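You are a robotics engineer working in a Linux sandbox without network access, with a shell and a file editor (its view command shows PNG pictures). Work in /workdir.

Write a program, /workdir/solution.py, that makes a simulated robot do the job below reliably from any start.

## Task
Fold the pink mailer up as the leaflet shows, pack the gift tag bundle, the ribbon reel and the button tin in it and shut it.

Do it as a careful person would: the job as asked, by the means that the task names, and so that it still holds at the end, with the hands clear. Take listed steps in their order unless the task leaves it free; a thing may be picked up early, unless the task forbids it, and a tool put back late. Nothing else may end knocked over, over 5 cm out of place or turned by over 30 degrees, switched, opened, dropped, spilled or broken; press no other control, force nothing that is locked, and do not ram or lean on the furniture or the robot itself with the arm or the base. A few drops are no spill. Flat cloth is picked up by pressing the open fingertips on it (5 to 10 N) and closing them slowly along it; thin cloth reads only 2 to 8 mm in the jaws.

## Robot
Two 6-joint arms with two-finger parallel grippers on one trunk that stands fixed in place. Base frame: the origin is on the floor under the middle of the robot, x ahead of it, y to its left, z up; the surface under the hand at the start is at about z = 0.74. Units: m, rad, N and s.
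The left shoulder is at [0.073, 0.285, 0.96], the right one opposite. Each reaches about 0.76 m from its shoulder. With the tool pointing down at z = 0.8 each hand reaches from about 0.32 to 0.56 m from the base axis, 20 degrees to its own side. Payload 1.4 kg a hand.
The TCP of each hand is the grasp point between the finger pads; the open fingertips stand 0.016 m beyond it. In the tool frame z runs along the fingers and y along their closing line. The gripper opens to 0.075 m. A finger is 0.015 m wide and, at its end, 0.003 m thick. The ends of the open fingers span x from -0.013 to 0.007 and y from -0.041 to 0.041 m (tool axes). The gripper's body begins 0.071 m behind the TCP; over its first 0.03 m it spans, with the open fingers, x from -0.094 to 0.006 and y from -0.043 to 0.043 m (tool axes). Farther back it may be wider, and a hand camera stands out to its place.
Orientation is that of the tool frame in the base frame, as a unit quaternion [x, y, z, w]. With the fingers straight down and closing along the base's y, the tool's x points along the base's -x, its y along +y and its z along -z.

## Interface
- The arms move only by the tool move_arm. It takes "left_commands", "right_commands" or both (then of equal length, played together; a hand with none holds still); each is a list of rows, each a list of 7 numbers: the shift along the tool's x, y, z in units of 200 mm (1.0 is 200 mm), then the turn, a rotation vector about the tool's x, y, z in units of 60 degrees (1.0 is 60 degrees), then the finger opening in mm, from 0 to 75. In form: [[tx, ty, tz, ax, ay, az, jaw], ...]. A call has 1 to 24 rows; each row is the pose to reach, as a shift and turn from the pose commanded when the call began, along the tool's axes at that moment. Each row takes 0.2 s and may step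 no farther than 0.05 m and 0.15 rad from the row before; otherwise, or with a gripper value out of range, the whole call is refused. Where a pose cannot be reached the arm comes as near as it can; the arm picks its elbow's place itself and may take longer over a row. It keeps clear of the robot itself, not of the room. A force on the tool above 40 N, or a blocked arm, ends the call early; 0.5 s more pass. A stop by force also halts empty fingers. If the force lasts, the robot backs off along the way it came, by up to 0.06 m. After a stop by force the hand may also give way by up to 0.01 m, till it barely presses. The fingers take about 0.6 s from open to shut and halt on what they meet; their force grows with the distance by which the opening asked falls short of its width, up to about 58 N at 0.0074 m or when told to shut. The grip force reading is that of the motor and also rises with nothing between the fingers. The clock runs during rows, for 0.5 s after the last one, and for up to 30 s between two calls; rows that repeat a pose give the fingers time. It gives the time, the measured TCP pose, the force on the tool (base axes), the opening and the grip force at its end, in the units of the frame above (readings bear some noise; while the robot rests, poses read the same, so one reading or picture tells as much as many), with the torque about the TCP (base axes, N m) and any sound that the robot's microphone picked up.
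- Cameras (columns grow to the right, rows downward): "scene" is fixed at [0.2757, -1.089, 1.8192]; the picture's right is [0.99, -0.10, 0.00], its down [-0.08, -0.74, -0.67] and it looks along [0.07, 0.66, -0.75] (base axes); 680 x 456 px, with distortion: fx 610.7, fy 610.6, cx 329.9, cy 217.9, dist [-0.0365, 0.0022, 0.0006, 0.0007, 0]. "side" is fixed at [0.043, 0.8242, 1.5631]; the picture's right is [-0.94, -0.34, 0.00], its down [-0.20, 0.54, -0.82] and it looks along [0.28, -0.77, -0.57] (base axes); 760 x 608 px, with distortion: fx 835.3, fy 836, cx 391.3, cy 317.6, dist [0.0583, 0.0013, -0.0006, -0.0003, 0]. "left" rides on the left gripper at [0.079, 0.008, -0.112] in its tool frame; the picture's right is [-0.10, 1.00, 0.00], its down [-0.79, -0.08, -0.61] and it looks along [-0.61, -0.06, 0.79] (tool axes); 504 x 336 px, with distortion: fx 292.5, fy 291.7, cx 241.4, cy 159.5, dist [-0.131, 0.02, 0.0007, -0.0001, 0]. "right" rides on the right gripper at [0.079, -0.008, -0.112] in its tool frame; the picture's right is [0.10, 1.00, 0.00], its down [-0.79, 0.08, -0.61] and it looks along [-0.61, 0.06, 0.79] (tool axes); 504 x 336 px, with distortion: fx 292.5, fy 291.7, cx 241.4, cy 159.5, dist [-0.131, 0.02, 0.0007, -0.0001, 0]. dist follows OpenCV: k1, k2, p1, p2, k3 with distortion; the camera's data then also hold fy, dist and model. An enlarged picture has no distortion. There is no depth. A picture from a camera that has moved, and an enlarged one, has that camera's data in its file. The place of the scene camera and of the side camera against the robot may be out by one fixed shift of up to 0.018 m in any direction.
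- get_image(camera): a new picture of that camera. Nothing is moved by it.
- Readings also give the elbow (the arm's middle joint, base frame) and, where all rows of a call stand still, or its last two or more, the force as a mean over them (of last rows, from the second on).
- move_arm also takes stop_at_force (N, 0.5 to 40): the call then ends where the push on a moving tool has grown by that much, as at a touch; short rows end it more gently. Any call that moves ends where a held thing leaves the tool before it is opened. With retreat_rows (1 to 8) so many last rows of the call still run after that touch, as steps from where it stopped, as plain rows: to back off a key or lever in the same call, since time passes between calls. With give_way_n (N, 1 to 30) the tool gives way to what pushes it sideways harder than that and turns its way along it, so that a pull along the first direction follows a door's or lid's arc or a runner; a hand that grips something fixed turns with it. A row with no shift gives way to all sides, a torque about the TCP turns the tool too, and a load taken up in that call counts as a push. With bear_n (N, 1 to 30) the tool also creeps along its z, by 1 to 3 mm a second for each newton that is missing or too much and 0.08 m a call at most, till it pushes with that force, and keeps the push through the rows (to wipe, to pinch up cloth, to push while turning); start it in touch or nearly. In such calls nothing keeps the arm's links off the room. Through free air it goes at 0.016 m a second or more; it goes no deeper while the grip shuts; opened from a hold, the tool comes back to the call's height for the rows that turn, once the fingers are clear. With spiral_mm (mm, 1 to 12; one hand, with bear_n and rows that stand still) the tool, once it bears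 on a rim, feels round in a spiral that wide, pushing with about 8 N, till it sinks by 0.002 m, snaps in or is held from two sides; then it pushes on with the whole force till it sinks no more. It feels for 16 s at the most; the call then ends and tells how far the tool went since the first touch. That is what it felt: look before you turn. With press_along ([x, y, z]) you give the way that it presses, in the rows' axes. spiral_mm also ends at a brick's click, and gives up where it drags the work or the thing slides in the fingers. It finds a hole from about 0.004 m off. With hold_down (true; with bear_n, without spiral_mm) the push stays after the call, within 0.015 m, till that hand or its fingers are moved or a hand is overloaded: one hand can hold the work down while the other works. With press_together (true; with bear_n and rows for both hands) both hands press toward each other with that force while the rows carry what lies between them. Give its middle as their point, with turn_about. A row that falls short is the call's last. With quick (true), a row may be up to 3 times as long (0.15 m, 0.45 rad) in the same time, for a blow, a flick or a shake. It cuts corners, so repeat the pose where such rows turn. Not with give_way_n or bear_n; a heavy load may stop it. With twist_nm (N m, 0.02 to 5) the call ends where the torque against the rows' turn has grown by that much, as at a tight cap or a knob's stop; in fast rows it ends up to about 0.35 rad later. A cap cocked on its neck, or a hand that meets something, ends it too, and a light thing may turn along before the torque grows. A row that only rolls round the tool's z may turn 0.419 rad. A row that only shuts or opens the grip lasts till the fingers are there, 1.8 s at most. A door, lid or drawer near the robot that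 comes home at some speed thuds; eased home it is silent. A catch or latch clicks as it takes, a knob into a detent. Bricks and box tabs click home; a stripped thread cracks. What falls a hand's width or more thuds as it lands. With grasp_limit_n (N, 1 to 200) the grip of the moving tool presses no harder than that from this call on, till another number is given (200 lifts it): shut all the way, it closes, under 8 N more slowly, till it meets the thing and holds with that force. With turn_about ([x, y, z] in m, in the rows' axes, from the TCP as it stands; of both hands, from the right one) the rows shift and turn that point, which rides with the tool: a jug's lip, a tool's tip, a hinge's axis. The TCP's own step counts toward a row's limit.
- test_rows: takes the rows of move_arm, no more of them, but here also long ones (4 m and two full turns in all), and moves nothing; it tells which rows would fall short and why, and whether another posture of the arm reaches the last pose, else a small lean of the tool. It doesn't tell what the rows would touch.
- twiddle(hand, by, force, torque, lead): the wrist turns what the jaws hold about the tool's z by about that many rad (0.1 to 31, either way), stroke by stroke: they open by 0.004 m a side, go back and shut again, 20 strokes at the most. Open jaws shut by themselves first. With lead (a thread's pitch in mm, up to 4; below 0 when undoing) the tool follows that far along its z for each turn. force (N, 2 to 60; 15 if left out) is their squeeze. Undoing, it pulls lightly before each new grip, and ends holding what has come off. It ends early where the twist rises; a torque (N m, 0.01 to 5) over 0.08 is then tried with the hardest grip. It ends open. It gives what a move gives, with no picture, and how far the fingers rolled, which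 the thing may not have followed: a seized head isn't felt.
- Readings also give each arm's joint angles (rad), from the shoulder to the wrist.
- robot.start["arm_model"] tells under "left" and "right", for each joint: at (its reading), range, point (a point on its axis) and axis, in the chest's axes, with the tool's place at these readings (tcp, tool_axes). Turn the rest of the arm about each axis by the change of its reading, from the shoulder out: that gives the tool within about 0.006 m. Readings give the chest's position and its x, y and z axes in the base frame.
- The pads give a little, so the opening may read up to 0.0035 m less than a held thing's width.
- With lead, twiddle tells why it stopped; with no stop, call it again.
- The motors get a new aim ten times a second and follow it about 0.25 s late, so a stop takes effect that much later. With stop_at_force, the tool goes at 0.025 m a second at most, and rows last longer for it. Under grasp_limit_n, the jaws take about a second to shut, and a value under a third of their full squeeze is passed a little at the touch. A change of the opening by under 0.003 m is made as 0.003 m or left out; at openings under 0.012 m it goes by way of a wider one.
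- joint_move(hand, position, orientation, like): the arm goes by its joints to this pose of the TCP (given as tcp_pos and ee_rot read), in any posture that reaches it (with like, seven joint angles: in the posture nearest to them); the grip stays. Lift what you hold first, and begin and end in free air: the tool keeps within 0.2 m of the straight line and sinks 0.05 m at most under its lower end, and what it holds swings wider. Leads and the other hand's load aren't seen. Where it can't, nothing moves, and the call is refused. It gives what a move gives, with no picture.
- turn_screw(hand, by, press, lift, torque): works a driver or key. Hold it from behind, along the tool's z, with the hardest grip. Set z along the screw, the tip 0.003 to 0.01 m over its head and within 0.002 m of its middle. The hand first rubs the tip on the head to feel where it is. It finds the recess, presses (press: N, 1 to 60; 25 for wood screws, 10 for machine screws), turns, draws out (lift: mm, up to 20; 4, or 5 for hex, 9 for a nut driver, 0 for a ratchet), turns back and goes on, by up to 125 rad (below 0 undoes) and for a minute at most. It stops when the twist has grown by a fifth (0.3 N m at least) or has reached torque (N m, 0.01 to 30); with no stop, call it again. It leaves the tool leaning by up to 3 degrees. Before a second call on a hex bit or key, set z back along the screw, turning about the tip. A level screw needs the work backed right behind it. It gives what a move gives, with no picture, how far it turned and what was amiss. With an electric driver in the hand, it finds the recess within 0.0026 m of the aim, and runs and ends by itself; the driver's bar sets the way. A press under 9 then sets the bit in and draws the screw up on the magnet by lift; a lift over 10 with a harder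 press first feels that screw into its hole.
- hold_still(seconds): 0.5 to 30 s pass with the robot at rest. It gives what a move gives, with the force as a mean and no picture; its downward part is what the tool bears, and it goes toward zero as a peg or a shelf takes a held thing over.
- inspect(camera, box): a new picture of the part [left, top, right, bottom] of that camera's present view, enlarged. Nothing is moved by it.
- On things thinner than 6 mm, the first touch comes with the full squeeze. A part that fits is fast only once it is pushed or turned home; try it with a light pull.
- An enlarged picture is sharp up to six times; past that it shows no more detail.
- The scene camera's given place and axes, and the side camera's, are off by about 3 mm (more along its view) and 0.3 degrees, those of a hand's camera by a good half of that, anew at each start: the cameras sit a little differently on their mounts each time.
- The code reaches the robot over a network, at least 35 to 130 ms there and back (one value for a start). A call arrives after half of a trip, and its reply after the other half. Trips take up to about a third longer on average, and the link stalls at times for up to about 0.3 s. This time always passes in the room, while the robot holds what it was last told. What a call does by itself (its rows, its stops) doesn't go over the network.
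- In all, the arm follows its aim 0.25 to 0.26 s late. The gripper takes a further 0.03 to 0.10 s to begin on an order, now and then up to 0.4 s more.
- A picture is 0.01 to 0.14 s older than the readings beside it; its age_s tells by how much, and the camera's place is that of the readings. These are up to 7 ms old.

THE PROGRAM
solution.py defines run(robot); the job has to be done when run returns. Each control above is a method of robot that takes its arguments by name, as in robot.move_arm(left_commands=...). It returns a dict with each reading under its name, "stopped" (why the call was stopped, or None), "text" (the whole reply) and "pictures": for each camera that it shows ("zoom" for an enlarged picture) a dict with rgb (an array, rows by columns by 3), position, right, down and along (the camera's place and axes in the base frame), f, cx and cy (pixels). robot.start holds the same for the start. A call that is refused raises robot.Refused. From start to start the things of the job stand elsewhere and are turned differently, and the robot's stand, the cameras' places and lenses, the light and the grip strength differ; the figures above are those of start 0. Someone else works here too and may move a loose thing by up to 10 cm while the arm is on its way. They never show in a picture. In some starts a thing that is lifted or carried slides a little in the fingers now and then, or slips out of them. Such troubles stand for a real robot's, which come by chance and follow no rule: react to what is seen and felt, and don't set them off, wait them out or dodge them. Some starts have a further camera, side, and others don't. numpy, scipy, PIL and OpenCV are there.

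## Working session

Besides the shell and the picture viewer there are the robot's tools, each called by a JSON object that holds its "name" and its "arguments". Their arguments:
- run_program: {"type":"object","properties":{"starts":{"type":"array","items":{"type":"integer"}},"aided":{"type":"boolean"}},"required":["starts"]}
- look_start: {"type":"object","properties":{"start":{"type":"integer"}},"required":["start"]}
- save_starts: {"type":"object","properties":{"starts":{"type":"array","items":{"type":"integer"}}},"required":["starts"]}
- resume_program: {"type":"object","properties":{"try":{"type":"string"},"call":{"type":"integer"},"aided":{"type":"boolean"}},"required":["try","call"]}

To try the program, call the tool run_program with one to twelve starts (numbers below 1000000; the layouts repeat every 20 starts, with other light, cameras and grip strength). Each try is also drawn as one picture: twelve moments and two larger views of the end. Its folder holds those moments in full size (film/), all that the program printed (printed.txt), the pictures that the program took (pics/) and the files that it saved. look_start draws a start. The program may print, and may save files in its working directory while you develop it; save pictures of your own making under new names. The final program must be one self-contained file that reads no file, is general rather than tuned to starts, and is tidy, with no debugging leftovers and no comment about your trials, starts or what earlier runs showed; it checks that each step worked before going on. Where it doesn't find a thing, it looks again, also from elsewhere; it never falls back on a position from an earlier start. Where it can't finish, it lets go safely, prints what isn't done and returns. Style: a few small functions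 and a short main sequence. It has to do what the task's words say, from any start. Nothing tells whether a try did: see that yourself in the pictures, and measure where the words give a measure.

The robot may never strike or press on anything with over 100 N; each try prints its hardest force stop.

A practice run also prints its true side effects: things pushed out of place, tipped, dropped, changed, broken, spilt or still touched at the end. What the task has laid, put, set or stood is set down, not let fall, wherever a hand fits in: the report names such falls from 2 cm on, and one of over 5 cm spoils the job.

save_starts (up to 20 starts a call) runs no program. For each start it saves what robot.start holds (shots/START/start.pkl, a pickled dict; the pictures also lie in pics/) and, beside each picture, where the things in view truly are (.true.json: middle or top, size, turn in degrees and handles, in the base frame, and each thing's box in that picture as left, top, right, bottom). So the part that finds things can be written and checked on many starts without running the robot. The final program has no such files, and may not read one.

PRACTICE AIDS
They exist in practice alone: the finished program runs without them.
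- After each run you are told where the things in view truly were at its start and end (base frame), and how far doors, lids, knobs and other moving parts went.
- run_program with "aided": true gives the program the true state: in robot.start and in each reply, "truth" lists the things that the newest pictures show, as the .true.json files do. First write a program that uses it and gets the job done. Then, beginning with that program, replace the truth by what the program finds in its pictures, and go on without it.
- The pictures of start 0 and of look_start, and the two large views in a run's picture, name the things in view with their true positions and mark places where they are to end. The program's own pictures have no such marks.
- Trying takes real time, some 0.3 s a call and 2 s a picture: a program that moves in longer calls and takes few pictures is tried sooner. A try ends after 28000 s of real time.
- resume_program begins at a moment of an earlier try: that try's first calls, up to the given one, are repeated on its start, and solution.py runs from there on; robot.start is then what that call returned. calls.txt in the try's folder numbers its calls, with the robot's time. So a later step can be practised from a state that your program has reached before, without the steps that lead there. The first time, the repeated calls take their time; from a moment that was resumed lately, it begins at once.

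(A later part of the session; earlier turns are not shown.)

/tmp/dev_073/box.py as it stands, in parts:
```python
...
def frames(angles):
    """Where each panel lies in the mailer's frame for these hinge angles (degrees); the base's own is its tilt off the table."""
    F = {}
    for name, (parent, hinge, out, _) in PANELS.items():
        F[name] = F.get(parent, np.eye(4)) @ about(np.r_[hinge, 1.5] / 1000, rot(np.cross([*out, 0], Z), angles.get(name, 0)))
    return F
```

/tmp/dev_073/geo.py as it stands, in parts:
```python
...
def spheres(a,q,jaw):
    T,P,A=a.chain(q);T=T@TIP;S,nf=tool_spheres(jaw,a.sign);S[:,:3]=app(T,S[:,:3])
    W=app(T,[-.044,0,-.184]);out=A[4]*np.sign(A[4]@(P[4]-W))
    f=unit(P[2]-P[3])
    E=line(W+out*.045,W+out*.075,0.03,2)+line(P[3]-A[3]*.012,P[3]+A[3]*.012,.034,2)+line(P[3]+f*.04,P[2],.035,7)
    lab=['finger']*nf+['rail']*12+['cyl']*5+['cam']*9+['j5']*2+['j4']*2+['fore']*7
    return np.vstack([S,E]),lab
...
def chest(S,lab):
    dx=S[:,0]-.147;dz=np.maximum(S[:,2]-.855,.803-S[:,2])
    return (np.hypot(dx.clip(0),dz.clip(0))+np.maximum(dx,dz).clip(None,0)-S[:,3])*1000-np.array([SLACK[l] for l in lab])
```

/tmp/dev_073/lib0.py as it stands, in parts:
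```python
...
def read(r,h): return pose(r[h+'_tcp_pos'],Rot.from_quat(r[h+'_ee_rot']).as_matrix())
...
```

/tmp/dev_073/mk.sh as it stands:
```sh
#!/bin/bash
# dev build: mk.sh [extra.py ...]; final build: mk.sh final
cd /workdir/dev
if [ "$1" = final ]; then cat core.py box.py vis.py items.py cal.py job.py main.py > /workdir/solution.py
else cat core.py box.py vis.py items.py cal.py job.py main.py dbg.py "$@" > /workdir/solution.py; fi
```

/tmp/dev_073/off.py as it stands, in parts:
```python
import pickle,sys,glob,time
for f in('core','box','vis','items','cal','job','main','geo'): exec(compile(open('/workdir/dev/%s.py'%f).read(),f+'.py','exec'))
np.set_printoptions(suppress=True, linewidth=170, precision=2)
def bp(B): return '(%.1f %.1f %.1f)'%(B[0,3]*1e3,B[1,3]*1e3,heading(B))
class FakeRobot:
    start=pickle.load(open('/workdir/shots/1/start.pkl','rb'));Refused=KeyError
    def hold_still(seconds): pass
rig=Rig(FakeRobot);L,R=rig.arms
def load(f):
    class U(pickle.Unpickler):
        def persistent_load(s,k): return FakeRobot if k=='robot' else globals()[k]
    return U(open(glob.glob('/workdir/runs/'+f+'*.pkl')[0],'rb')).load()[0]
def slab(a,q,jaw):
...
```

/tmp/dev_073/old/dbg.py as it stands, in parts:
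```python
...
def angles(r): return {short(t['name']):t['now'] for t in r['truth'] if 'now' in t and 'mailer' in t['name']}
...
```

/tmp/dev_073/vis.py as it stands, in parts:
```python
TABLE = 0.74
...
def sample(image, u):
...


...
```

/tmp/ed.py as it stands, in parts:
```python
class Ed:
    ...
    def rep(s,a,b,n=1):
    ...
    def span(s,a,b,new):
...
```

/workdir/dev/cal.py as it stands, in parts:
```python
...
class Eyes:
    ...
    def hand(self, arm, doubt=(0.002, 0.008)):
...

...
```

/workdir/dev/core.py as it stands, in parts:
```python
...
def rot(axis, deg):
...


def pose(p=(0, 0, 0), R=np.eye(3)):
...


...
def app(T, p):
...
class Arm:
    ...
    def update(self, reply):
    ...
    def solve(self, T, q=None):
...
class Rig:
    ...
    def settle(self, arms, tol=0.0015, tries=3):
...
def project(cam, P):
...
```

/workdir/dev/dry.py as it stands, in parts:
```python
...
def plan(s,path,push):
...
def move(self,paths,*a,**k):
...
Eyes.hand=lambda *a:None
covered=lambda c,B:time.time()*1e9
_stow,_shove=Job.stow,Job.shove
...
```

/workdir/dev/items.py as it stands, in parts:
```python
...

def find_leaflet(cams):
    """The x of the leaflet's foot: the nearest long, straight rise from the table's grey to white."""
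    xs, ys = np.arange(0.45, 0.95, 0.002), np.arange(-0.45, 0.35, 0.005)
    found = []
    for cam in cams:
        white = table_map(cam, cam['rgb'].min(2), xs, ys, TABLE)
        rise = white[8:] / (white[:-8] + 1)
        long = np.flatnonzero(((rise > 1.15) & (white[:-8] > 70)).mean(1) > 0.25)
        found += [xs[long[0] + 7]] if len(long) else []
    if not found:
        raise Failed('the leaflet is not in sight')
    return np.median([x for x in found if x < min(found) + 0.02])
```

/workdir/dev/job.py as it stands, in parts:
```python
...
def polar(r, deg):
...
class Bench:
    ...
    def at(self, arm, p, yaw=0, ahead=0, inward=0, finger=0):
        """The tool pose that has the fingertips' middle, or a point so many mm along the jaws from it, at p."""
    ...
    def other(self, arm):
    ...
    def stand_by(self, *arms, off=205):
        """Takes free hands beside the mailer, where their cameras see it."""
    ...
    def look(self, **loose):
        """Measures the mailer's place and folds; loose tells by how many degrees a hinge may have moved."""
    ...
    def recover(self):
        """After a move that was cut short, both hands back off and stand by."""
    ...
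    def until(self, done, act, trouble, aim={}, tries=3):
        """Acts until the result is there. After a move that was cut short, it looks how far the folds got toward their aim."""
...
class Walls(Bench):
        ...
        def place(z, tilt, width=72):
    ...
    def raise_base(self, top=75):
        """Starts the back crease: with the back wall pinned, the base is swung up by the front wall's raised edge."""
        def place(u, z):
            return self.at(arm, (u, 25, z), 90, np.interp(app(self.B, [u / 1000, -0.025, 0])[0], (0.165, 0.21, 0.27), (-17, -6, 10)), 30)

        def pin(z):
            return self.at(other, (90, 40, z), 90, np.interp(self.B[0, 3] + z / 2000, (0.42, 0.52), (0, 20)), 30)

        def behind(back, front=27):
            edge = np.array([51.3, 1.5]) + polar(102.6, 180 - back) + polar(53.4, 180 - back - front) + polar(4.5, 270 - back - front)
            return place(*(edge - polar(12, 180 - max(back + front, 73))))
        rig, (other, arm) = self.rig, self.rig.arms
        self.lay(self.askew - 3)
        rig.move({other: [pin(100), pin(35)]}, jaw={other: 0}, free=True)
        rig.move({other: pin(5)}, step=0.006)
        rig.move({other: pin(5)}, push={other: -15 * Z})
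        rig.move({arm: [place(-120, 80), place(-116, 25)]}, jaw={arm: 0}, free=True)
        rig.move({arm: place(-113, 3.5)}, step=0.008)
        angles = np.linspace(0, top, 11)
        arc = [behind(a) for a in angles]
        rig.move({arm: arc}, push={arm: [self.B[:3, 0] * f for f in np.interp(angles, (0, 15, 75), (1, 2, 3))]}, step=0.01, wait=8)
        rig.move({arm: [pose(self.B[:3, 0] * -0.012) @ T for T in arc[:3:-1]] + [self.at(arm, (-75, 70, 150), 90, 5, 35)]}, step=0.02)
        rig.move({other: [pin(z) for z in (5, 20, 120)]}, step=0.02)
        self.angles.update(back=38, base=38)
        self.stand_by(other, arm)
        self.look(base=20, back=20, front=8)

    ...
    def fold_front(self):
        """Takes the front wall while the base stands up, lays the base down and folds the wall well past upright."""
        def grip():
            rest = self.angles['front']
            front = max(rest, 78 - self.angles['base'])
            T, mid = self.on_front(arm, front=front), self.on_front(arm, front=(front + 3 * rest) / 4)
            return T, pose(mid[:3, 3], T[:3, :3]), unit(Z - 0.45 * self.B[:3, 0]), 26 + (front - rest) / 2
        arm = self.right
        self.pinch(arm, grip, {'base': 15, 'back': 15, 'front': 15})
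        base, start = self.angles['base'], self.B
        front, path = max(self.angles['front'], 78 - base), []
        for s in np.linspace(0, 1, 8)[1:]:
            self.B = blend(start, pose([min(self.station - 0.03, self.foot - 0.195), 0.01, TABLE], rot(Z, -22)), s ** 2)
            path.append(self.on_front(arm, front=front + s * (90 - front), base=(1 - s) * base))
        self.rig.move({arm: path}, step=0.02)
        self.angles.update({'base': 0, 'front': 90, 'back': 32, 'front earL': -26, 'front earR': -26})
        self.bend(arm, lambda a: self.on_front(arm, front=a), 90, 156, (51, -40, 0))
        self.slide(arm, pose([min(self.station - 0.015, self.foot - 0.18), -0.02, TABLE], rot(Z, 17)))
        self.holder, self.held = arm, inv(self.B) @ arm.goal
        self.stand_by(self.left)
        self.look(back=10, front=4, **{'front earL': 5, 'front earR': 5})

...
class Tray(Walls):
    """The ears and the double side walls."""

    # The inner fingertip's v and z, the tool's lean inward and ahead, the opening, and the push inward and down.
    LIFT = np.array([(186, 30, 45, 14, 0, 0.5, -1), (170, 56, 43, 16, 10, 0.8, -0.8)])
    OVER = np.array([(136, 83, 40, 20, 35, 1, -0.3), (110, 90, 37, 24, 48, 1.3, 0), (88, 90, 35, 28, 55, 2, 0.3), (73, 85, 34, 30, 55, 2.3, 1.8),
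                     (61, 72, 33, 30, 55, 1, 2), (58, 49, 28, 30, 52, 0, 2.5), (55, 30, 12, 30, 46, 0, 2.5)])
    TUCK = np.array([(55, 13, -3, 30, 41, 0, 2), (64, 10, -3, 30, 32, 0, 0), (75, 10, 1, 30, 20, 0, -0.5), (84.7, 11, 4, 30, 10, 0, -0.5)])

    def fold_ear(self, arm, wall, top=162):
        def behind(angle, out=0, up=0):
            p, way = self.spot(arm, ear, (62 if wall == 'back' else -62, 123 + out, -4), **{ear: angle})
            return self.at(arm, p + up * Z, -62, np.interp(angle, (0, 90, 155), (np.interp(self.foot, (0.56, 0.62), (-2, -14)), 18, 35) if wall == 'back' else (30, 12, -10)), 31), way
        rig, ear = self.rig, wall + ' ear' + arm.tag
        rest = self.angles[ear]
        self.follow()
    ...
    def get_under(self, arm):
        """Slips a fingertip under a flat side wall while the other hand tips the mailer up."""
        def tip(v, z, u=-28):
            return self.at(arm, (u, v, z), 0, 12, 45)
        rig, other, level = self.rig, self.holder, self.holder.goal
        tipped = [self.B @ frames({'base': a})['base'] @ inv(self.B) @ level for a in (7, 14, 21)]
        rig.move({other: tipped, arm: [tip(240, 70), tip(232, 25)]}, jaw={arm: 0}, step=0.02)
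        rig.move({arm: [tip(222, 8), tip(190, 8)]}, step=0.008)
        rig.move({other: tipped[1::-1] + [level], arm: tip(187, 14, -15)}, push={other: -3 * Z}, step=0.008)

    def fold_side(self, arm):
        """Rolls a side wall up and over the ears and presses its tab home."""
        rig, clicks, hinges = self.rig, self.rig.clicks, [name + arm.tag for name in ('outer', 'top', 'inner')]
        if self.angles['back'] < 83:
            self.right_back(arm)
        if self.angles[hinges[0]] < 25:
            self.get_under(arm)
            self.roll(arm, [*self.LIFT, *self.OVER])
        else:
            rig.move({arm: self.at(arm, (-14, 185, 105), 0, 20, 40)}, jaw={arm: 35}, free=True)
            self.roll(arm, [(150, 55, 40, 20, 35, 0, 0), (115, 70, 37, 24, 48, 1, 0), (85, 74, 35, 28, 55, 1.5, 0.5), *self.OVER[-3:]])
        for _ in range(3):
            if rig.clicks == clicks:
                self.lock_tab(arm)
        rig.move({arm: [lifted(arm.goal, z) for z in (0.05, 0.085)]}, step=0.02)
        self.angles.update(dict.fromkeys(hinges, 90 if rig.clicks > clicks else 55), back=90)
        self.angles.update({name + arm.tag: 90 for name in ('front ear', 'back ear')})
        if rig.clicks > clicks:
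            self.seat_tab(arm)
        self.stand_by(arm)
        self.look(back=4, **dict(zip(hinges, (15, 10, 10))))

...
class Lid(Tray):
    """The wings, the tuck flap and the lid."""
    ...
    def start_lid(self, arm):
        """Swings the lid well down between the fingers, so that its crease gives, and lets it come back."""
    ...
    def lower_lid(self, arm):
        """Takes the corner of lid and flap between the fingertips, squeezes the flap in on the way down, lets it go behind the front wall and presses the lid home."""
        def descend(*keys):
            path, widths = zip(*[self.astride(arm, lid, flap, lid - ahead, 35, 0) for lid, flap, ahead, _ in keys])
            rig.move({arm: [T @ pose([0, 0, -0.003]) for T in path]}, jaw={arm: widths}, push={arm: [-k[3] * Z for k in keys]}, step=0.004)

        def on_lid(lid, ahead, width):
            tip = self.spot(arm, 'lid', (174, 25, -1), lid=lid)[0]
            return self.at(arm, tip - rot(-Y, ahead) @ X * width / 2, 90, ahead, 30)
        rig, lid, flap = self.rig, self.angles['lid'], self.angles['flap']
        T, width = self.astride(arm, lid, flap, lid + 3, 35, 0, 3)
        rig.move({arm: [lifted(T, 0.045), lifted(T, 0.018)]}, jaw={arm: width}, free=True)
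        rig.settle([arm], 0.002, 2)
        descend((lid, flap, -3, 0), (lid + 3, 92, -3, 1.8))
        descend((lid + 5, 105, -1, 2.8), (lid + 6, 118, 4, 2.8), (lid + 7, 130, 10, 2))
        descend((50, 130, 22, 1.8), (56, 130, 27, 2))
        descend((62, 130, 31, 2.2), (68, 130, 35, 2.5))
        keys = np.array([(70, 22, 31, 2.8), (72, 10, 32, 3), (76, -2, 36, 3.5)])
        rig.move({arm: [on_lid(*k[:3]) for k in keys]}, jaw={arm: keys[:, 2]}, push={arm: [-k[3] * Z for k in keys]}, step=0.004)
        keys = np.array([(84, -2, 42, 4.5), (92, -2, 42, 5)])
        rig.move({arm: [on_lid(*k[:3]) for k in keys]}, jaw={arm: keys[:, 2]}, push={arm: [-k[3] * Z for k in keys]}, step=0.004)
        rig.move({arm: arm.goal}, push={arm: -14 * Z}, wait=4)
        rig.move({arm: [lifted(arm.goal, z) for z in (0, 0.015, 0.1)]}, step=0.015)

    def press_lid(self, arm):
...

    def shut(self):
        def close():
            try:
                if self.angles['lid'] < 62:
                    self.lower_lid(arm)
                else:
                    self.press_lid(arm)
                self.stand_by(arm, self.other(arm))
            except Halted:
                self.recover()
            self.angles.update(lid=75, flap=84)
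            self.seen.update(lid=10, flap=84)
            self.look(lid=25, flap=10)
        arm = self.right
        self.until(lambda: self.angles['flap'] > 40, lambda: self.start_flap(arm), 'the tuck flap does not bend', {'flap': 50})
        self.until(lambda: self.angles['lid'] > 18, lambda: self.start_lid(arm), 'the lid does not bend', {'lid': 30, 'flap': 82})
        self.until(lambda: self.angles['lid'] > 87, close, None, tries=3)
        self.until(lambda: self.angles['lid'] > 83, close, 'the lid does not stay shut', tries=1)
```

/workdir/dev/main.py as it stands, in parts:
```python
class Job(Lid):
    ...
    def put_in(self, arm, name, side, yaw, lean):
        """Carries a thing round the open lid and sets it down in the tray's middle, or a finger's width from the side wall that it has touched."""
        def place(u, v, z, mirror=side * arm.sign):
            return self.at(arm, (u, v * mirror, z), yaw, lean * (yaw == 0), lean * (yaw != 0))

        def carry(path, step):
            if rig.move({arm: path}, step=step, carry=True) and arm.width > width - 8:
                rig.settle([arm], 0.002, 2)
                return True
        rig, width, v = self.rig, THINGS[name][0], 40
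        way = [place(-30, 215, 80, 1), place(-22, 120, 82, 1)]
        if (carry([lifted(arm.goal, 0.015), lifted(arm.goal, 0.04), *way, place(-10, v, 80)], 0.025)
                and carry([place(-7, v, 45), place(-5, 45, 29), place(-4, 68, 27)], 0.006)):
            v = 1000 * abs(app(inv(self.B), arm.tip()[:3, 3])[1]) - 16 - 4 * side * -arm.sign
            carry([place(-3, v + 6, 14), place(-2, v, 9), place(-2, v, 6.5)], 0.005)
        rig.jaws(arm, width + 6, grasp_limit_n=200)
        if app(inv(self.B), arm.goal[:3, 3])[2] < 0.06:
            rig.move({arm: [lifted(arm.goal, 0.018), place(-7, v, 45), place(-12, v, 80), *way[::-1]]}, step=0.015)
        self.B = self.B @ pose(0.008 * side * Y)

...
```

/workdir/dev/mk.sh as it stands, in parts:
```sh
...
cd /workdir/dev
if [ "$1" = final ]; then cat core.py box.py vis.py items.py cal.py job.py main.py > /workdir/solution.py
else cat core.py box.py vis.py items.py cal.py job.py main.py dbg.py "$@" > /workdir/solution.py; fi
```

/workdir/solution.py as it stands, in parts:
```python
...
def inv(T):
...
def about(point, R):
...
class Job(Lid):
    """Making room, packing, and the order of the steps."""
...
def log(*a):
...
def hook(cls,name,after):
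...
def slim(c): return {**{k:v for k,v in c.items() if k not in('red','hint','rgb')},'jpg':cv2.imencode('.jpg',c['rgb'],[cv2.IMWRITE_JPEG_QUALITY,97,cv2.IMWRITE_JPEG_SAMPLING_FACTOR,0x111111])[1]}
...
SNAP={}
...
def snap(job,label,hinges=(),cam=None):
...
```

```bash
cd /workdir/dev; sed -n 60,80p geo.py; cat > /tmp/t3.py <<'E'
exec(open('/workdir/dev/off.py').read())
job=load('079_start118/ck1_131');arm=other=job.left;self=job
for B in ((0.330,-0.001,56),(0.345,0,46.5),(0.3337,0,44),(0.38,0,-3)):
  job.B=pose([*B[:2],TABLE],rot(Z,B[2]))
  for u,v,yaw,ahead,inward,F in ((90,40,90,0,30,0),(90,40,90,0,30,15),(90,40,90,0,30,10),(90,40,90,-8,30,15),(90,30,90,-8,30,15),(90,40,105,0,30,15),(90,40,90,0,36,15)):
    T=self.at(other,(u,v,5),yaw,ahead,inward);arm.q=arm.solve(T,arm.rest)[0]
    qc=arm.plan([T],[np.r_[-F*Z,0,0,0]])[0];S,lab=spheres(arm,qc,0);h=chest(S,np.array(lab));i=h.argmin()
    print(B,(u,v,yaw,ahead,inward,F),np.degrees(qc).round(),'%.0f'%h[i],lab[i],(S[i]*1000).round(),'minx',(S[:,0]-S[:,3])[:-7].min().round(3),lab[(S[:,0]-S[:,3])[:-7].argmin()])
E
python3 /tmp/t3.py
```

```text
def panel_dist(S,B,ang):
    out={}
    for n,F in frames(ang).items():
        p=app(inv(B@F),S[:,:3])*1000
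        out[n]=np.hypot(poly_dist(PANELS[n][3],p[:,:2]),p[:,2]-1.5)-1.5-S[:,3]*1000
    return out
FOOT=.61
def scores(a,T,jaw,B,ang,work=(),other=None,skip=()):
    """named clearances; the work panels may be touched by the fingertip only"""
    q,e=a.ik(T,np.radians([-40*a.sign,50,90,40,90,0]),tool=TIP)
    if e[0]>.001 or e[1]>.02: return {'ik':-50-np.degrees(e[1])}
    S,lab=spheres(a,q,jaw);lab=np.array(lab);depth=-1000*app(inv(T),S[:,:3])[:,2]
    m=np.degrees(np.minimum(q-a.range[:,0],a.range[:,1]-q));o={'J%d'%(m.argmin()+1):m.min()*1.5-8}
    body=lab!='finger'
    o['table']=((S[:,2]-S[:,3]-.74)*1000)[body].min()-20
    o['slab']=((np.hypot(np.maximum(S[:,0]-.15,0),np.maximum(np.abs(S[:,2]-.895)-.025,0))-S[:,3])*1000).min()-30
    o['leaf']=(((FOOT-S[:,0])*.883+(S[:,2]-.74)*.47-S[:,3])*1000).min()-10
    for n,d in panel_dist(S,B,ang).items():
        if n in skip: continue
        if n in work: d=np.where(depth>12,d+12*(1-depth/60).clip(0),99)
        o[n+':'+lab[d.argmin()]]=d.min()
(0.33, -0.001, 56) (90, 40, 90, 0, 30, 0) [ 36.  23. 138. -10.  91.   3.] 44 cam [222. 181. 826.  17.] minx 0.205 cam
(0.33, -0.001, 56) (90, 40, 90, 0, 30, 15) [ 36.  27. 141.  -2.  90.   4.] 3 cam [181. 210. 825.  17.] minx 0.164 cam
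(0.33, -0.001, 56) (90, 40, 90, 0, 30, 10) [ 36.  26. 140.  -5.  90.   4.] 16 cam [194. 201. 824.  17.] minx 0.177 cam
(0.33, -0.001, 56) (90, 40, 90, -8, 30, 15) [ 32.  28. 140.  -2.  83.   3.] 9 cam [187. 218. 823.  17.] minx 0.17 cam
(0.33, -0.001, 56) (90, 30, 90, -8, 30, 15) [ 32.  29. 138.  -1.  83.   3.] 17 cam [195. 212. 822.  17.] minx 0.178 cam
(0.33, -0.001, 56) (90, 40, 105, 0, 30, 15) [ 39.  27. 141.  -2.  90.  -9.] 19 cam [197. 226. 825.  17.] minx 0.18 cam
(0.33, -0.001, 56) (90, 40, 90, 0, 36, 15) [ 37.  26. 147. -11.  90.   4.] -11 cam [167. 220. 811.  17.] minx 0.15 cam
(0.345, 0, 46.5) (90, 40, 90, 0, 30, 0) [ 32.  27. 131.  -7.  84.  -9.] 91 cam [269. 196. 826.  17.] minx 0.252 cam
(0.345, 0, 46.5) (90, 40, 90, 0, 30, 15) [ 32.  32. 133.   2.  84.  -8.] 47 cam [225. 223. 821.  17.] minx 0.208 cam
(0.345, 0, 46.5) (90, 40, 90, 0, 30, 10) [ 32.  30. 132.  -1.  84.  -8.] 61 cam [239. 214. 821.  17.] minx 0.222 cam
(0.345, 0, 46.5) (90, 40, 90, -8, 30, 15) [ 28.  33. 131.   4.  78.  -9.] 57 cam [235. 229. 819.  17.] minx 0.218 cam
(0.345, 0, 46.5) (90, 30, 90, -8, 30, 15) [ 28.  34. 129.   5.  78.  -8.] 64 cam [242. 222. 818.  17.] minx 0.225 cam
(0.345, 0, 46.5) (90, 40, 105, 0, 30, 15) [ 34.  31. 134.   1.  84. -21.] 64 cam [242. 237. 820.  17.] minx 0.225 cam
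(0.345, 0, 46.5) (90, 40, 90, 0, 36, 15) [ 32.  30. 140.  -7.  83.  -8.] 33 cam [211. 233. 807.  17.] minx 0.194 cam
(0.3337, 0, 44) (90, 40, 90, 0, 30, 0) [ 33.  27. 132.  -7.  83. -10.] 88 cam [266. 199. 826.  17.] minx 0.249 cam
(0.3337, 0, 44) (90, 40, 90, 0, 30, 15) [ 33.  31. 135.   2.  83. -10.] 45 cam [223. 226. 821.  17.] minx 0.206 cam
(0.3337, 0, 44) (90, 40, 90, 0, 30, 10) [ 33.  29. 134.  -1.  83. -10.] 59 cam [237. 217. 821.  17.] minx 0.22 cam
(0.3337, 0, 44) (90, 40, 90, -8, 30, 15) [ 28.  32. 132.   4.  77. -11.] 56 cam [234. 231. 819.  17.] minx 0.217 cam
(0.3337, 0, 44) (90, 30, 90, -8, 30, 15) [ 29.  34. 130.   5.  77. -10.] 62 cam [240. 225. 818.  17.] minx 0.223 cam
(0.3337, 0, 44) (90, 40, 105, 0, 30, 15) [ 35.  30. 136.   1.  83. -23.] 63 cam [241. 240. 820.  17.] minx 0.224 cam
(0.3337, 0, 44) (90, 40, 90, 0, 36, 15) [ 32.  30. 141.  -7.  82. -10.] 31 cam [209. 236. 807.  17.] minx 0.192 cam
(0.38, 0, -3) (90, 40, 90, 0, 30, 0) [ 28.  52.  82.  34.  63. -61.] 238 fore [ 316.  165. 1089.   35.] minx 0.416 j4
(0.38, 0, -3) (90, 40, 90, 0, 30, 15) [ 28.  57.  85.  38.  66. -60.] 220 fore [ 323.  161. 1059.   35.] minx 0.388 rail
(0.38, 0, -3) (90, 40, 90, 0, 30, 10) [ 28.  55.  84.  37.  65. -61.] 226 fore [ 321.  162. 1069.   35.] minx 0.4 rail
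(0.38, 0, -3) (90, 40, 90, -8, 30, 15) [ 27.  65.  70.  50.  64. -62.] 211 fore [ 291.  184. 1073.   35.] minx 0.412 rail
(0.38, 0, -3) (90, 30, 90, -8, 30, 15) [ 28.  65.  69.  50.  64. -61.] 208 fore [ 291.  179. 1070.   35.] minx 0.411 rail
(0.38, 0, -3) (90, 40, 105, 0, 30, 15) [ 28.  55.  89.  37.  66. -74.] 212 rail [383.  40. 811.  13.] minx 0.37 rail
(0.38, 0, -3) (90, 40, 90, 0, 36, 15) [ 26.  56.  89.  34.  62. -61.] 221 fore [ 324.  173. 1060.   35.] minx 0.386 rail
```

```bash
cd /workdir/dev; cat > e1.py <<'E'
from ed import Ed
j=Ed('job.py')
j.rep("return self.at(other, (90, 40, z), 90,","return self.at(other, (90, 40 - self.askew / 5, z), 90,")
j.rep("""        rig.move({arm: place(-113, 3.5)}, step=0.008)
""","""        rig.move({arm: place(-115, 3)}, step=0.008)
        rig.settle([arm])
        rig.move({arm: place(-52.3 - polar(53.4, self.angles['front'])[0], 2.5)}, step=0.004)
""")
j.rep("if self.angles['back'] < 83:","if self.angles['back'] < 87 and 'outerR' in self.free:")
j.rep("""[(150, 55, 40, 20, 35, 0, 0), (115, 70, 37, 24, 48, 1, 0), (85, 74, 35, 28, 55, 1.5, 0.5), *self.OVER[-3:]]""","self.AGAIN")
j.rep("""    TUCK = np""","""    AGAIN = np.array([(150, 62, 40, 20, 35, 0, 0), (115, 74, 37, 24, 42, 0, 0), (85, 74, 35, 28, 44, 1, 0), (61, 72, 33, 30, 42, 2, 0.5),
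                      (58, 49, 28, 30, 44, 1.5, 2.5), (55, 30, 12, 30, 43, 1, 2.5)])
    TUCK = np""")
j.rep("descend((50, 130, 22, 1.8), (56, 130, 27, 2))","descend((max(lid + 8, 50), 130, 22, 1.8), (max(lid + 9, 56), 130, 27, 2))")
j.rep("descend((62, 130, 31, 2.2), (68, 130, 35, 2.5))","descend((max(lid + 10, 62), 130, 31, 2.2), (max(lid + 11, 68), 130, 35, 2.5))")
j.span("    def shut(self):","        arm = self.right\n        self.until(lambda: self.angles['flap'] > 40",'''    def see_lid(self):
        """Measures the lid's angle by its outline, from low on both sides."""
        arms = self.rig.arms
        self.stand_by(*arms)
        self.angles.update(lid=75, flap=84)
        self.seen.update(lid=10, flap=84)
        self.look(lid=25, flap=10)
        self.rig.move({a: self.at(a, (-5, 190, 70), 90, 0, 45) for a in arms}, jaw={a: 75 for a in arms}, free=True)
        self.angles['lid'] = self.seen['lid'] = lid_angle([self.eyes.hand(a) for a in arms], self.B, self.angles)
        self.stand_by(*arms)
        if self.angles['lid'] < 62:
            self.look(lid=4, flap=10)

    def shut(self):
        def close():
            try:
                if self.angles['lid'] < 62:
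                    self.lower_lid(arm)
                else:
                    self.press_lid(arm)
            except Halted:
                self.recover()
            self.see_lid()
''')
j.rep("self.until(lambda: self.angles['lid'] > 87, close, None, tries=3)\n        self.until(lambda: self.angles['lid'] > 83, close, 'the lid does not stay shut', tries=1)",
      "self.until(lambda: self.angles['lid'] > 85, close, 'the lid does not stay shut', tries=5)")
m=Ed('main.py')
m.rep("- 16 - 4 * side * -arm.sign","- (16 if side == arm.sign else 21)")
i=Ed('items.py')
i.rep('''def find_leaflet(cams):''','''def lid_angle(cams, B, angles):
    """The widest opening at which all pictures show card where the lid would be."""
    P = np.array([(u, v, 0) for u in (170, 180, 190, 200) for v in range(-78, 79, 6)]) / 1000
    card = []
    for lid in range(91):
        Q = app(B @ frames({**angles, 'lid': lid})['lid'], P)
        card.append(np.all([sample(cam['hint'], project(cam, Q)[None]) > 0.5 for cam in cams], 0).mean())
    return np.argmax(np.array(card) > 0.85 * max(card))


def find_leaflet(cams):''')
E
cat ed.py; python3 e1.py; sed -i "s/^covered=lambda/lid_angle=lambda *a:90\ncovered=lambda/" dry.py; for f in 0.56 0.605 0.705; do echo == $f; python3 dry.py $f | cut -c1-200; done
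```

```text
class Ed:
    def __init__(s,f): s.p='/workdir/dev/'+f;s.s=open(s.p).read()
    def rep(s,a,b,n=1):
        assert s.s.count(a)==n,(a,s.s.count(a));s.s=s.s.replace(a,b);s.save()
    def span(s,a,b,new):
        i=s.s.index(a);j=s.s.index(b,i) if b else len(s.s);s.s=s.s[:i]+new+s.s[j:];s.save()
    def save(s): open(s.p,'w').write(s.s)
== 0.56
survey                     arms=6(finger/finger)
find/step_aside            joint=9(LJ4)
drag                       arms=10(j5/j5) joint=9(RJ4)
drag/stand_by              joint=9(RJ4) askew=1(R)
flip_front/step_aside      joint=9(RJ4)
flip_front                 jump=5(L)
flip_front/stand_by        jump=10(L)
raise_base                 arms=7(rail/finger) joint=5(RJ6) askew=1(R) box=14(Rfinger:front [-116.  -25.   25.]) boxleaf=7()
raise_base/stand_by        joint=6(RJ6) askew=5(R) boxleaf=7()
fold_front/pinch           joint=6(RJ6) askew=2(R) boxleaf=7()
fold_front                 joint=6(RJ6)
fold_front/bend            table=-7(Rrail)
fold_front/stand_by        boxleaf=6()
fold_back/pinch            boxleaf=6()
let_go/release             arms=-1(finger/finger) boxleaf=6()
let_go/stand_by            arms=14(finger/finger) boxleaf=6()
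fold_back/bend             boxleaf=6()
fold_back/release          boxleaf=6()
hold/stand_by              joint=9(LJ4)
seat_tab                   arms=13(finger/finger) box=11(Lfinger:flap [ -5.  81. 104.])
put_in                     boxrail=9(Rrail:wingL [-2. 47.  7.]) boxj5=14(Rj5:flap [ -2. -52.   7.]) boxfinger=-1(Rfinger:innerR [ -4. -68.  27.])
stow/stand_by              joint=9(LJ4)
pack/stand_by              joint=9(LJ4)
start_flap                 arms=3(finger/finger)
fold_flap                  arms=9(j5/finger) joint=9(RJ4)
lower_lid                  box=11(Rfinger:lid [ -8. -25. 146.])
rows 2596.0 -> 519.2 s
== 0.605
survey                     arms=6(finger/finger)
find/step_aside            joint=9(LJ4)
drag                       joint=9(RJ4)
drag/stand_by              joint=9(RJ4) askew=5(R)
flip_front/step_aside      joint=9(RJ4)
flip_front                 jump=3(L)
flip_front/stand_by        jump=2(L)
raise_base                 arms=8(rail/finger) joint=6(RJ6) box=14(Rfinger:front [-116.  -25.   25.]) boxleaf=5()
raise_base/stand_by        joint=6(RJ6) boxleaf=5()
fold_front/pinch           joint=6(RJ6) boxleaf=5()
fold_front                 joint=6(RJ6)
fold_front/bend            table=-7(Rrail)
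let_go/release             arms=-1(finger/finger)
let_go/stand_by            arms=14(finger/finger)
hold/stand_by              joint=9(LJ4)
seat_tab                   arms=13(finger/finger) box=11(Lfinger:flap [ -5.  81. 104.])
put_in                     boxrail=9(Rrail:wingL [-2. 47.  7.]) boxj5=13(Rj5:flap [ -2. -52.   7.]) boxfinger=-1(Rfinger:innerR [ -4. -68.  27.])
stow/stand_by              joint=9(LJ4)
pack/stand_by              joint=9(LJ4)
start_flap                 arms=3(finger/finger)
fold_flap                  arms=11(j5/finger) joint=9(RJ4)
lower_lid                  box=11(Rfinger:lid [ -8. -25. 146.])
rows 2586.0 -> 517.2 s
== 0.705
survey                     arms=3(finger/finger)
find/step_aside            joint=9(LJ4)
flip_front                 joint=9(RJ4)
raise_base                 arms=11(rail/finger) box=14(Rfinger:front [-116.  -25.   25.]) boxleaf=14()
raise_base/stand_by        boxleaf=14()
fold_front/pinch           boxleaf=14()
fold_front/bend            table=-7(Rrail)
let_go/release             arms=-1(finger/finger)
let_go/stand_by            arms=14(finger/finger)
hold/stand_by              joint=9(LJ4)
fold_ear                   joint=9(LJ4)
seat_tab                   arms=13(finger/finger) box=11(Lfinger:flap [ -5.  81. 104.])
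put_in                     boxj5=12(Rj5:flap [ -2. -52.   7.]) boxrail=9(Rrail:wingL [-2. 47.  7.]) boxfinger=-1(Rfinger:innerR [ -4. -68.  27.])
stow/stand_by              joint=9(LJ4)
pack/stand_by              joint=9(LJ4)
start_flap                 arms=3(finger/finger)
fold_flap                  arms=11(j5/finger) joint=9(RJ4)
lower_lid                  box=11(Rfinger:lid [ -8. -25. 146.])
rows 2458.5 -> 491.70000000000005 s
```

```bash
cd /workdir/dev; cat > e1.py <<'E'
from ed import Ed
j=Ed('job.py')
j.rep("""        tipped = [self.B @ frames({'base': a})['base'] @ inv(self.B) @ level for a in (7, 14, 21)]
""","""        tipped = [self.B @ about(0.2 * other.sign * Y, rot(X, -a * other.sign)) @ inv(self.B) @ level for a in (1.7, 3.4, 5)]
        if PITCH[0]: tipped = [self.B @ frames({'base': a})['base'] @ inv(self.B) @ level for a in (7, 14, 21)]
""")
j.rep("""                if self.angles['lid'] < 62:
                    self.lower_lid(arm)""","""                if self.angles['lid'] < 18:
                    self.start_lid(arm)
                elif self.angles['lid'] < 62:
                    self.lower_lid(arm)""")
E
python3 e1.py
cat > x1.py <<'E'
PITCH=[0]
TRACE|={'put_in','fold_side','lower_lid','press_lid','raise_base','fetch'}
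SNAP.update(lower_lid=('lid','flap'),get_under=('back','outer','base'),roll=('back','outer','top','inner'))
_init=Job.__init__
def init(self,robot):
    _init(self,robot);PITCH[0]=int(abs(robot.start['left_tcp_pos'][0])*1e4+.5)%3==0;log('PITCH',PITCH[0])
Job.__init__=init
hook(Lid,'see_lid',lambda r,self:snap(self,'see_lid %d'%self.angles['lid'],('lid','flap','wingL','wingR')))
_la=lid_angle
def lid_angle(cams,B,angles):
    r=_la(cams,B,angles);log('lid_angle',r);pickle.dump(dict(cams=[slim(c) for c in cams],B=B,angles=dict(angles)),open('lid%04d.pkl'%CLOCK[1],'wb'));return r
_shut=Lid.shut
def shut(self):
    try: _shut(self)
    finally:
        self.rig.robot.hold_still(seconds=5);snap(self,'end',('lid','flap','wingL','wingR','base'))
Lid.shut=shut
E
python3 - <<'E'
exec(open('/workdir/dev/off.py').read())
for s in (1,-1): print(app(about(0.2*s*Y,rot(X,-5*s)),[[0,-0.2*s,0],[0,0.042*s,0.03]]))
E
./mk.sh x1.py; python3 -c "import ast;ast.parse(open('/workdir/solution.py').read())"
```

```text
[[ 0.   -0.2   0.03]
 [ 0.    0.05  0.04]]
[[ 0.    0.2   0.03]
 [ 0.   -0.05  0.04]]
```

{"name": "run_program", "arguments": {"starts": [120,121,123,124,126,128,130,131,133,135,136,138], "aided": true}}

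```text
start 120: the program ran to its end; ended at 781 s after 618 calls; force stops 0; side effects: none; picture: runs/084_start120/film.png
truly, at the start (base frame, m): pink mailer middle [0.334, -0.105, 0.741], turned -94.0 degrees; gift tag bundle middle [0.321, 0.162, 0.748], turned -96.0 degrees; pink mailer inside top [0.338, -0.105, 0.743], turned -94.0 degrees; ribbon reel middle [0.456, -0.371, 0.748], turned 135.0 degrees; button tin middle [0.429, -0.527, 0.748], turned -59.0 degrees; pink mailer left front ear middle [0.266, 0.013, 0.741], turned to -0.0 degrees (shut 90.0, open 0.0); pink mailer left outer wall middle [0.343, 0.015, 0.741], turned to -0.0 degrees (shut 90.0, open 0.0); pink mailer left wall top middle [0.345, 0.044, 0.741], turned to -0.0 degrees (shut 90.0, open 0.0); pink mailer front wall middle [0.256, -0.099, 0.741], turned to 0.0 degrees (shut 90.0, open 0.0); pink mailer left inner wall middle [0.347, 0.073, 0.741], turned to 0.0 degrees (shut 90.0, open 0.0); pink mailer left back ear middle [0.419, 0.001, 0.741], turned to 0.0 degrees (shut 90.0, open 0.0); pink mailer back wall middle [0.412, -0.111, 0.741], turned to -0.0 degrees (shut 90.0, open 0.0); pink mailer right inner wall middle [0.321, -0.283, 0.741], turned to 0.0 degrees (shut 90.0, open 0.0); pink mailer right wall top middle [0.323, -0.255, 0.741], turned to 0.0 degrees (shut 90.0, open 0.0); pink mailer right front ear middle [0.249, -0.211, 0.741], turned to -0.0 degrees (shut 90.0, open 0.0); pink mailer left lid wing middle [0.496, -0.016, 0.741], turned to 0.0 degrees (shut 90.0, open 0.0)
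truly, at the end (base frame, m): pink mailer middle [0.438, 0.0, 0.741], turned -88.0 degrees; pink mailer left wall top middle [0.435, 0.091, 0.795], turned to 90.4 degrees (shut 90.0, open 0.0); pink mailer right wall top middle [0.441, -0.09, 0.795], turned to 88.0 degrees (shut 90.0, open 0.0); pink mailer right outer wall middle [0.441, -0.093, 0.768], turned to 89.5 degrees (shut 90.0, open 0.0); pink mailer left outer wall middle [0.434, 0.094, 0.768], turned to 89.5 degrees (shut 90.0, open 0.0); pink mailer right front ear middle [0.411, -0.091, 0.767], turned to 89.4 degrees (shut 90.0, open 0.0); pink mailer left front ear middle [0.405, 0.089, 0.767], turned to 89.4 degrees (shut 90.0, open 0.0); pink mailer right inner wall middle [0.441, -0.086, 0.769], turned to 91.3 degrees (shut 90.0, open 0.0); pink mailer left inner wall middle [0.435, 0.087, 0.769], turned to 88.8 degrees (shut 90.0, open 0.0); pink mailer right lid wing middle [0.44, -0.079, 0.774], turned to 97.1 degrees (shut 90.0, open 0.0); pink mailer left lid wing middle [0.435, 0.08, 0.774], turned to 97.6 degrees (shut 90.0, open 0.0); pink mailer lid middle [0.438, 0.0, 0.793], turned to 89.8 degrees (shut 90.0, open 0.0); pink mailer tuck flap middle [0.389, -0.001, 0.769], turned to 89.7 degrees (shut 90.0, open 0.0); pink mailer front wall middle [0.386, -0.001, 0.768], turned to 89.0 degrees (shut 90.0, open 0.0); pink mailer back wall middle [0.489, 0.002, 0.768], turned to 91.4 degrees (shut 90.0, open 0.0); mailer leaflet middle [0.749, -0.095, 0.873], turned -90.0 degrees
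truly, parts that move: pink mailer left front ear turns from 90 (shut) to 0 (open) degrees: -0 at the start, -55 to 160.2 on the way, 89.4 at the end; pink mailer left outer wall turns from 90 (shut) to 0 (open) degrees: -0 at the start, -0 to 90.5 on the way, 89.5 at the end; pink mailer left wall top turns from 90 (shut) to 0 (open) degrees: -0 at the start, -0 to 98.9 on the way, 90.4 at the end; pink mailer front wall turns from 90 (shut) to 0 (open) degrees: 0 at the start, 0 to 153.6 on the way, 89 at the end; pink mailer left inner wall turns from 90 (shut) to 0 (open) degrees: 0 at the start, 0 to 111.5 on the way, 88.8 at the end; pink mailer left back ear turns from 90 (shut) to 0 (open) degrees: 0 at the start, -37.6 to 159.7 on the way, 89.4 at the end; pink mailer back wall turns from 90 (shut) to 0 (open) degrees: -0 at the start, -0 to 150.2 on the way, 91.4 at the end; pink mailer right inner wall turns from 90 (shut) to 0 (open) degrees: 0 at the start, 0 to 108.7 on the way, 91.3 at the end
done

start 121: the program ran to its end; ended at 771 s after 659 calls; force stops 1, the hardest at 40 N; side effects: none; picture: runs/084_start121/film.png
truly, at the start (base frame, m): pink mailer middle [0.405, -0.036, 0.741], turned -103.0 degrees; gift tag bundle middle [0.417, 0.226, 0.748], turned -166.0 degrees; pink mailer inside top [0.409, -0.037, 0.743], turned -103.0 degrees; ribbon reel middle [0.456, -0.34, 0.748], turned -132.0 degrees; button tin middle [0.591, -0.317, 0.748], turned 127.0 degrees; pink mailer front wall middle [0.329, -0.019, 0.741], turned to 0.0 degrees (shut 90.0, open 0.0); pink mailer left front ear middle [0.354, 0.09, 0.741], turned to -0.0 degrees (shut 90.0, open 0.0); pink mailer left outer wall middle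 [0.431, 0.081, 0.741], turned to -0.0 degrees (shut 90.0, open 0.0); pink mailer left wall top middle [0.437, 0.11, 0.741], turned to -0.0 degrees (shut 90.0, open 0.0); pink mailer right front ear middle [0.306, -0.129, 0.741], turned to -0.0 degrees (shut 90.0, open 0.0); pink mailer left inner wall middle [0.444, 0.138, 0.741], turned to -0.0 degrees (shut 90.0, open 0.0); cage door middle [0.433, -0.743, 0.8], turned -90.0 degrees; pink mailer right outer wall middle [0.379, -0.154, 0.741], turned to -0.0 degrees (shut 90.0, open 0.0); pink mailer left back ear middle [0.504, 0.056, 0.741], turned to 0.0 degrees (shut 90.0, open 0.0); pink mailer back wall middle [0.481, -0.053, 0.741], turned to -0.0 degrees (shut 90.0, open 0.0); cage side middle [0.493, -0.743, 0.8], turned -90.0 degrees
truly, at the end (base frame, m): pink mailer middle [0.45, -0.005, 0.741], turned -87.0 degrees; pink mailer right wall top middle [0.455, -0.095, 0.795], turned to 79.2 degrees (shut 90.0, open 0.0); pink mailer left wall top middle [0.445, 0.085, 0.795], turned to 80.7 degrees (shut 90.0, open 0.0); pink mailer right outer wall middle [0.455, -0.098, 0.768], turned to 89.6 degrees (shut 90.0, open 0.0); pink mailer right front ear middle [0.425, -0.096, 0.767], turned to 89.4 degrees (shut 90.0, open 0.0); pink mailer left outer wall middle [0.445, 0.089, 0.768], turned to 89.5 degrees (shut 90.0, open 0.0); pink mailer right inner wall middle [0.454, -0.091, 0.77], turned to 99.9 degrees (shut 90.0, open 0.0); pink mailer left inner wall middle [0.445, 0.081, 0.77], turned to 98.4 degrees (shut 90.0, open 0.0); pink mailer right lid wing middle [0.454, -0.084, 0.774], turned to 97.3 degrees (shut 90.0, open 0.0); pink mailer lid middle [0.45, -0.005, 0.793], turned to 90.0 degrees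 (shut 90.0, open 0.0); pink mailer tuck flap middle [0.401, -0.007, 0.769], turned to 89.6 degrees (shut 90.0, open 0.0); pink mailer front wall middle [0.398, -0.008, 0.768], turned to 89.0 degrees (shut 90.0, open 0.0); pink mailer back wall middle [0.501, -0.002, 0.768], turned to 91.4 degrees (shut 90.0, open 0.0); mailer leaflet middle [0.799, -0.045, 0.873], turned -90.0 degrees; ball of twine middle [0.813, 0.355, 0.775], turned -90.0 degrees
truly, parts that move: pink mailer front wall turns from 90 (shut) to 0 (open) degrees: 0 at the start, 0 to 153.2 on the way, 89 at the end; pink mailer left front ear turns from 90 (shut) to 0 (open) degrees: -0 at the start, -47.5 to 157.5 on the way, 89.4 at the end; pink mailer left outer wall turns from 90 (shut) to 0 (open) degrees: -0 at the start, -0 to 90.5 on the way, 89.5 at the end; pink mailer left wall top turns from 90 (shut) to 0 (open) degrees: -0 at the start, -0.7 to 99.2 on the way, 80.7 at the end; pink mailer right front ear turns from 90 (shut) to 0 (open) degrees: -0 at the start, -47.5 to 157.8 on the way, 89.4 at the end; pink mailer left inner wall turns from 90 (shut) to 0 (open) degrees: -0 at the start, -0.4 to 109.6 on the way, 98.4 at the end; pink mailer right outer wall turns from 90 (shut) to 0 (open) degrees: -0 at the start, -0 to 90.5 on the way, 89.6 at the end; pink mailer left back ear turns from 90 (shut) to 0 (open) degrees: 0 at the start, -34.6 to 158.7 on the way, 89.4 at the end
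done

start 123: the program ran to its end; ended at 770 s after 652 calls; force stops 0; side effects: none; picture: runs/084_start123/film.png
truly, at the start (base frame, m): pink mailer middle [0.39, 0.101, 0.741], turned -89.0 degrees; gift tag bundle middle [0.385, 0.432, 0.748], turned 170.0 degrees; pink mailer inside top [0.394, 0.101, 0.743], turned -89.0 degrees; ribbon reel middle [0.351, -0.343, 0.748], turned -16.0 degrees; button tin middle [0.357, -0.256, 0.748], turned 14.0 degrees; pink mailer right inner wall middle [0.394, -0.078, 0.741], turned to 0.0 degrees (shut 90.0, open 0.0); pink mailer right front ear middle [0.316, -0.013, 0.741], turned to -0.0 degrees (shut 90.0, open 0.0); pink mailer right wall top middle [0.393, -0.049, 0.741], turned to -0.0 degrees (shut 90.0, open 0.0); pink mailer right outer wall middle [0.392, -0.019, 0.741], turned to -0.0 degrees (shut 90.0, open 0.0); pink mailer left front ear middle [0.31, 0.211, 0.741], turned to -0.0 degrees (shut 90.0, open 0.0); pink mailer front wall middle [0.312, 0.099, 0.741], turned to 0.0 degrees (shut 90.0, open 0.0); pink mailer left outer wall middle [0.387, 0.221, 0.741], turned to -0.0 degrees (shut 90.0, open 0.0); pink mailer right back ear middle [0.469, -0.01, 0.741], turned to 0.0 degrees (shut 90.0, open 0.0); pink mailer left wall top middle [0.386, 0.251, 0.741], turned to -0.0 degrees (shut 90.0, open 0.0); pink mailer left inner wall middle [0.385, 0.28, 0.741], turned to -0.0 degrees (shut 90.0, open 0.0); pink mailer left back ear middle [0.464, 0.215, 0.741], turned to 0.0 degrees (shut 90.0, open 0.0)
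truly, at the end (base frame, m): pink mailer middle [0.439, -0.003, 0.741], turned -89.0 degrees; pink mailer right wall top middle [0.44, -0.093, 0.795], turned to 83.1 degrees (shut 90.0, open 0.0); pink mailer left wall top middle [0.437, 0.087, 0.795], turned to 82.4 degrees (shut 90.0, open 0.0); pink mailer right outer wall middle [0.44, -0.097, 0.768], turned to 89.5 degrees (shut 90.0, open 0.0); pink mailer left outer wall middle [0.437, 0.09, 0.768], turned to 89.5 degrees (shut 90.0, open 0.0); pink mailer right front ear middle [0.411, -0.094, 0.767], turned to 89.4 degrees (shut 90.0, open 0.0); pink mailer left front ear middle [0.407, 0.087, 0.767], turned to 89.4 degrees (shut 90.0, open 0.0); pink mailer right inner wall middle [0.44, -0.089, 0.77], turned to 96.1 degrees (shut 90.0, open 0.0); pink mailer left inner wall middle [0.437, 0.083, 0.77], turned to 96.8 degrees (shut 90.0, open 0.0); pink mailer right lid wing middle [0.44, -0.083, 0.773], turned to 97.5 degrees (shut 90.0, open 0.0); pink mailer left lid wing middle [0.438, 0.077, 0.773], turned to 96.9 degrees (shut 90.0, open 0.0); pink mailer lid middle [0.439, -0.003, 0.792], turned to 91.1 degrees (shut 90.0, open 0.0); pink mailer tuck flap middle [0.39, -0.004, 0.767], turned to 88.4 degrees (shut 90.0, open 0.0); pink mailer front wall middle [0.387, -0.004, 0.768], turned to 89.1 degrees (shut 90.0, open 0.0); pink mailer back wall middle [0.489, -0.002, 0.768], turned to 91.3 degrees (shut 90.0, open 0.0); mailer leaflet middle [0.749, 0.059, 0.873], turned -91.0 degrees
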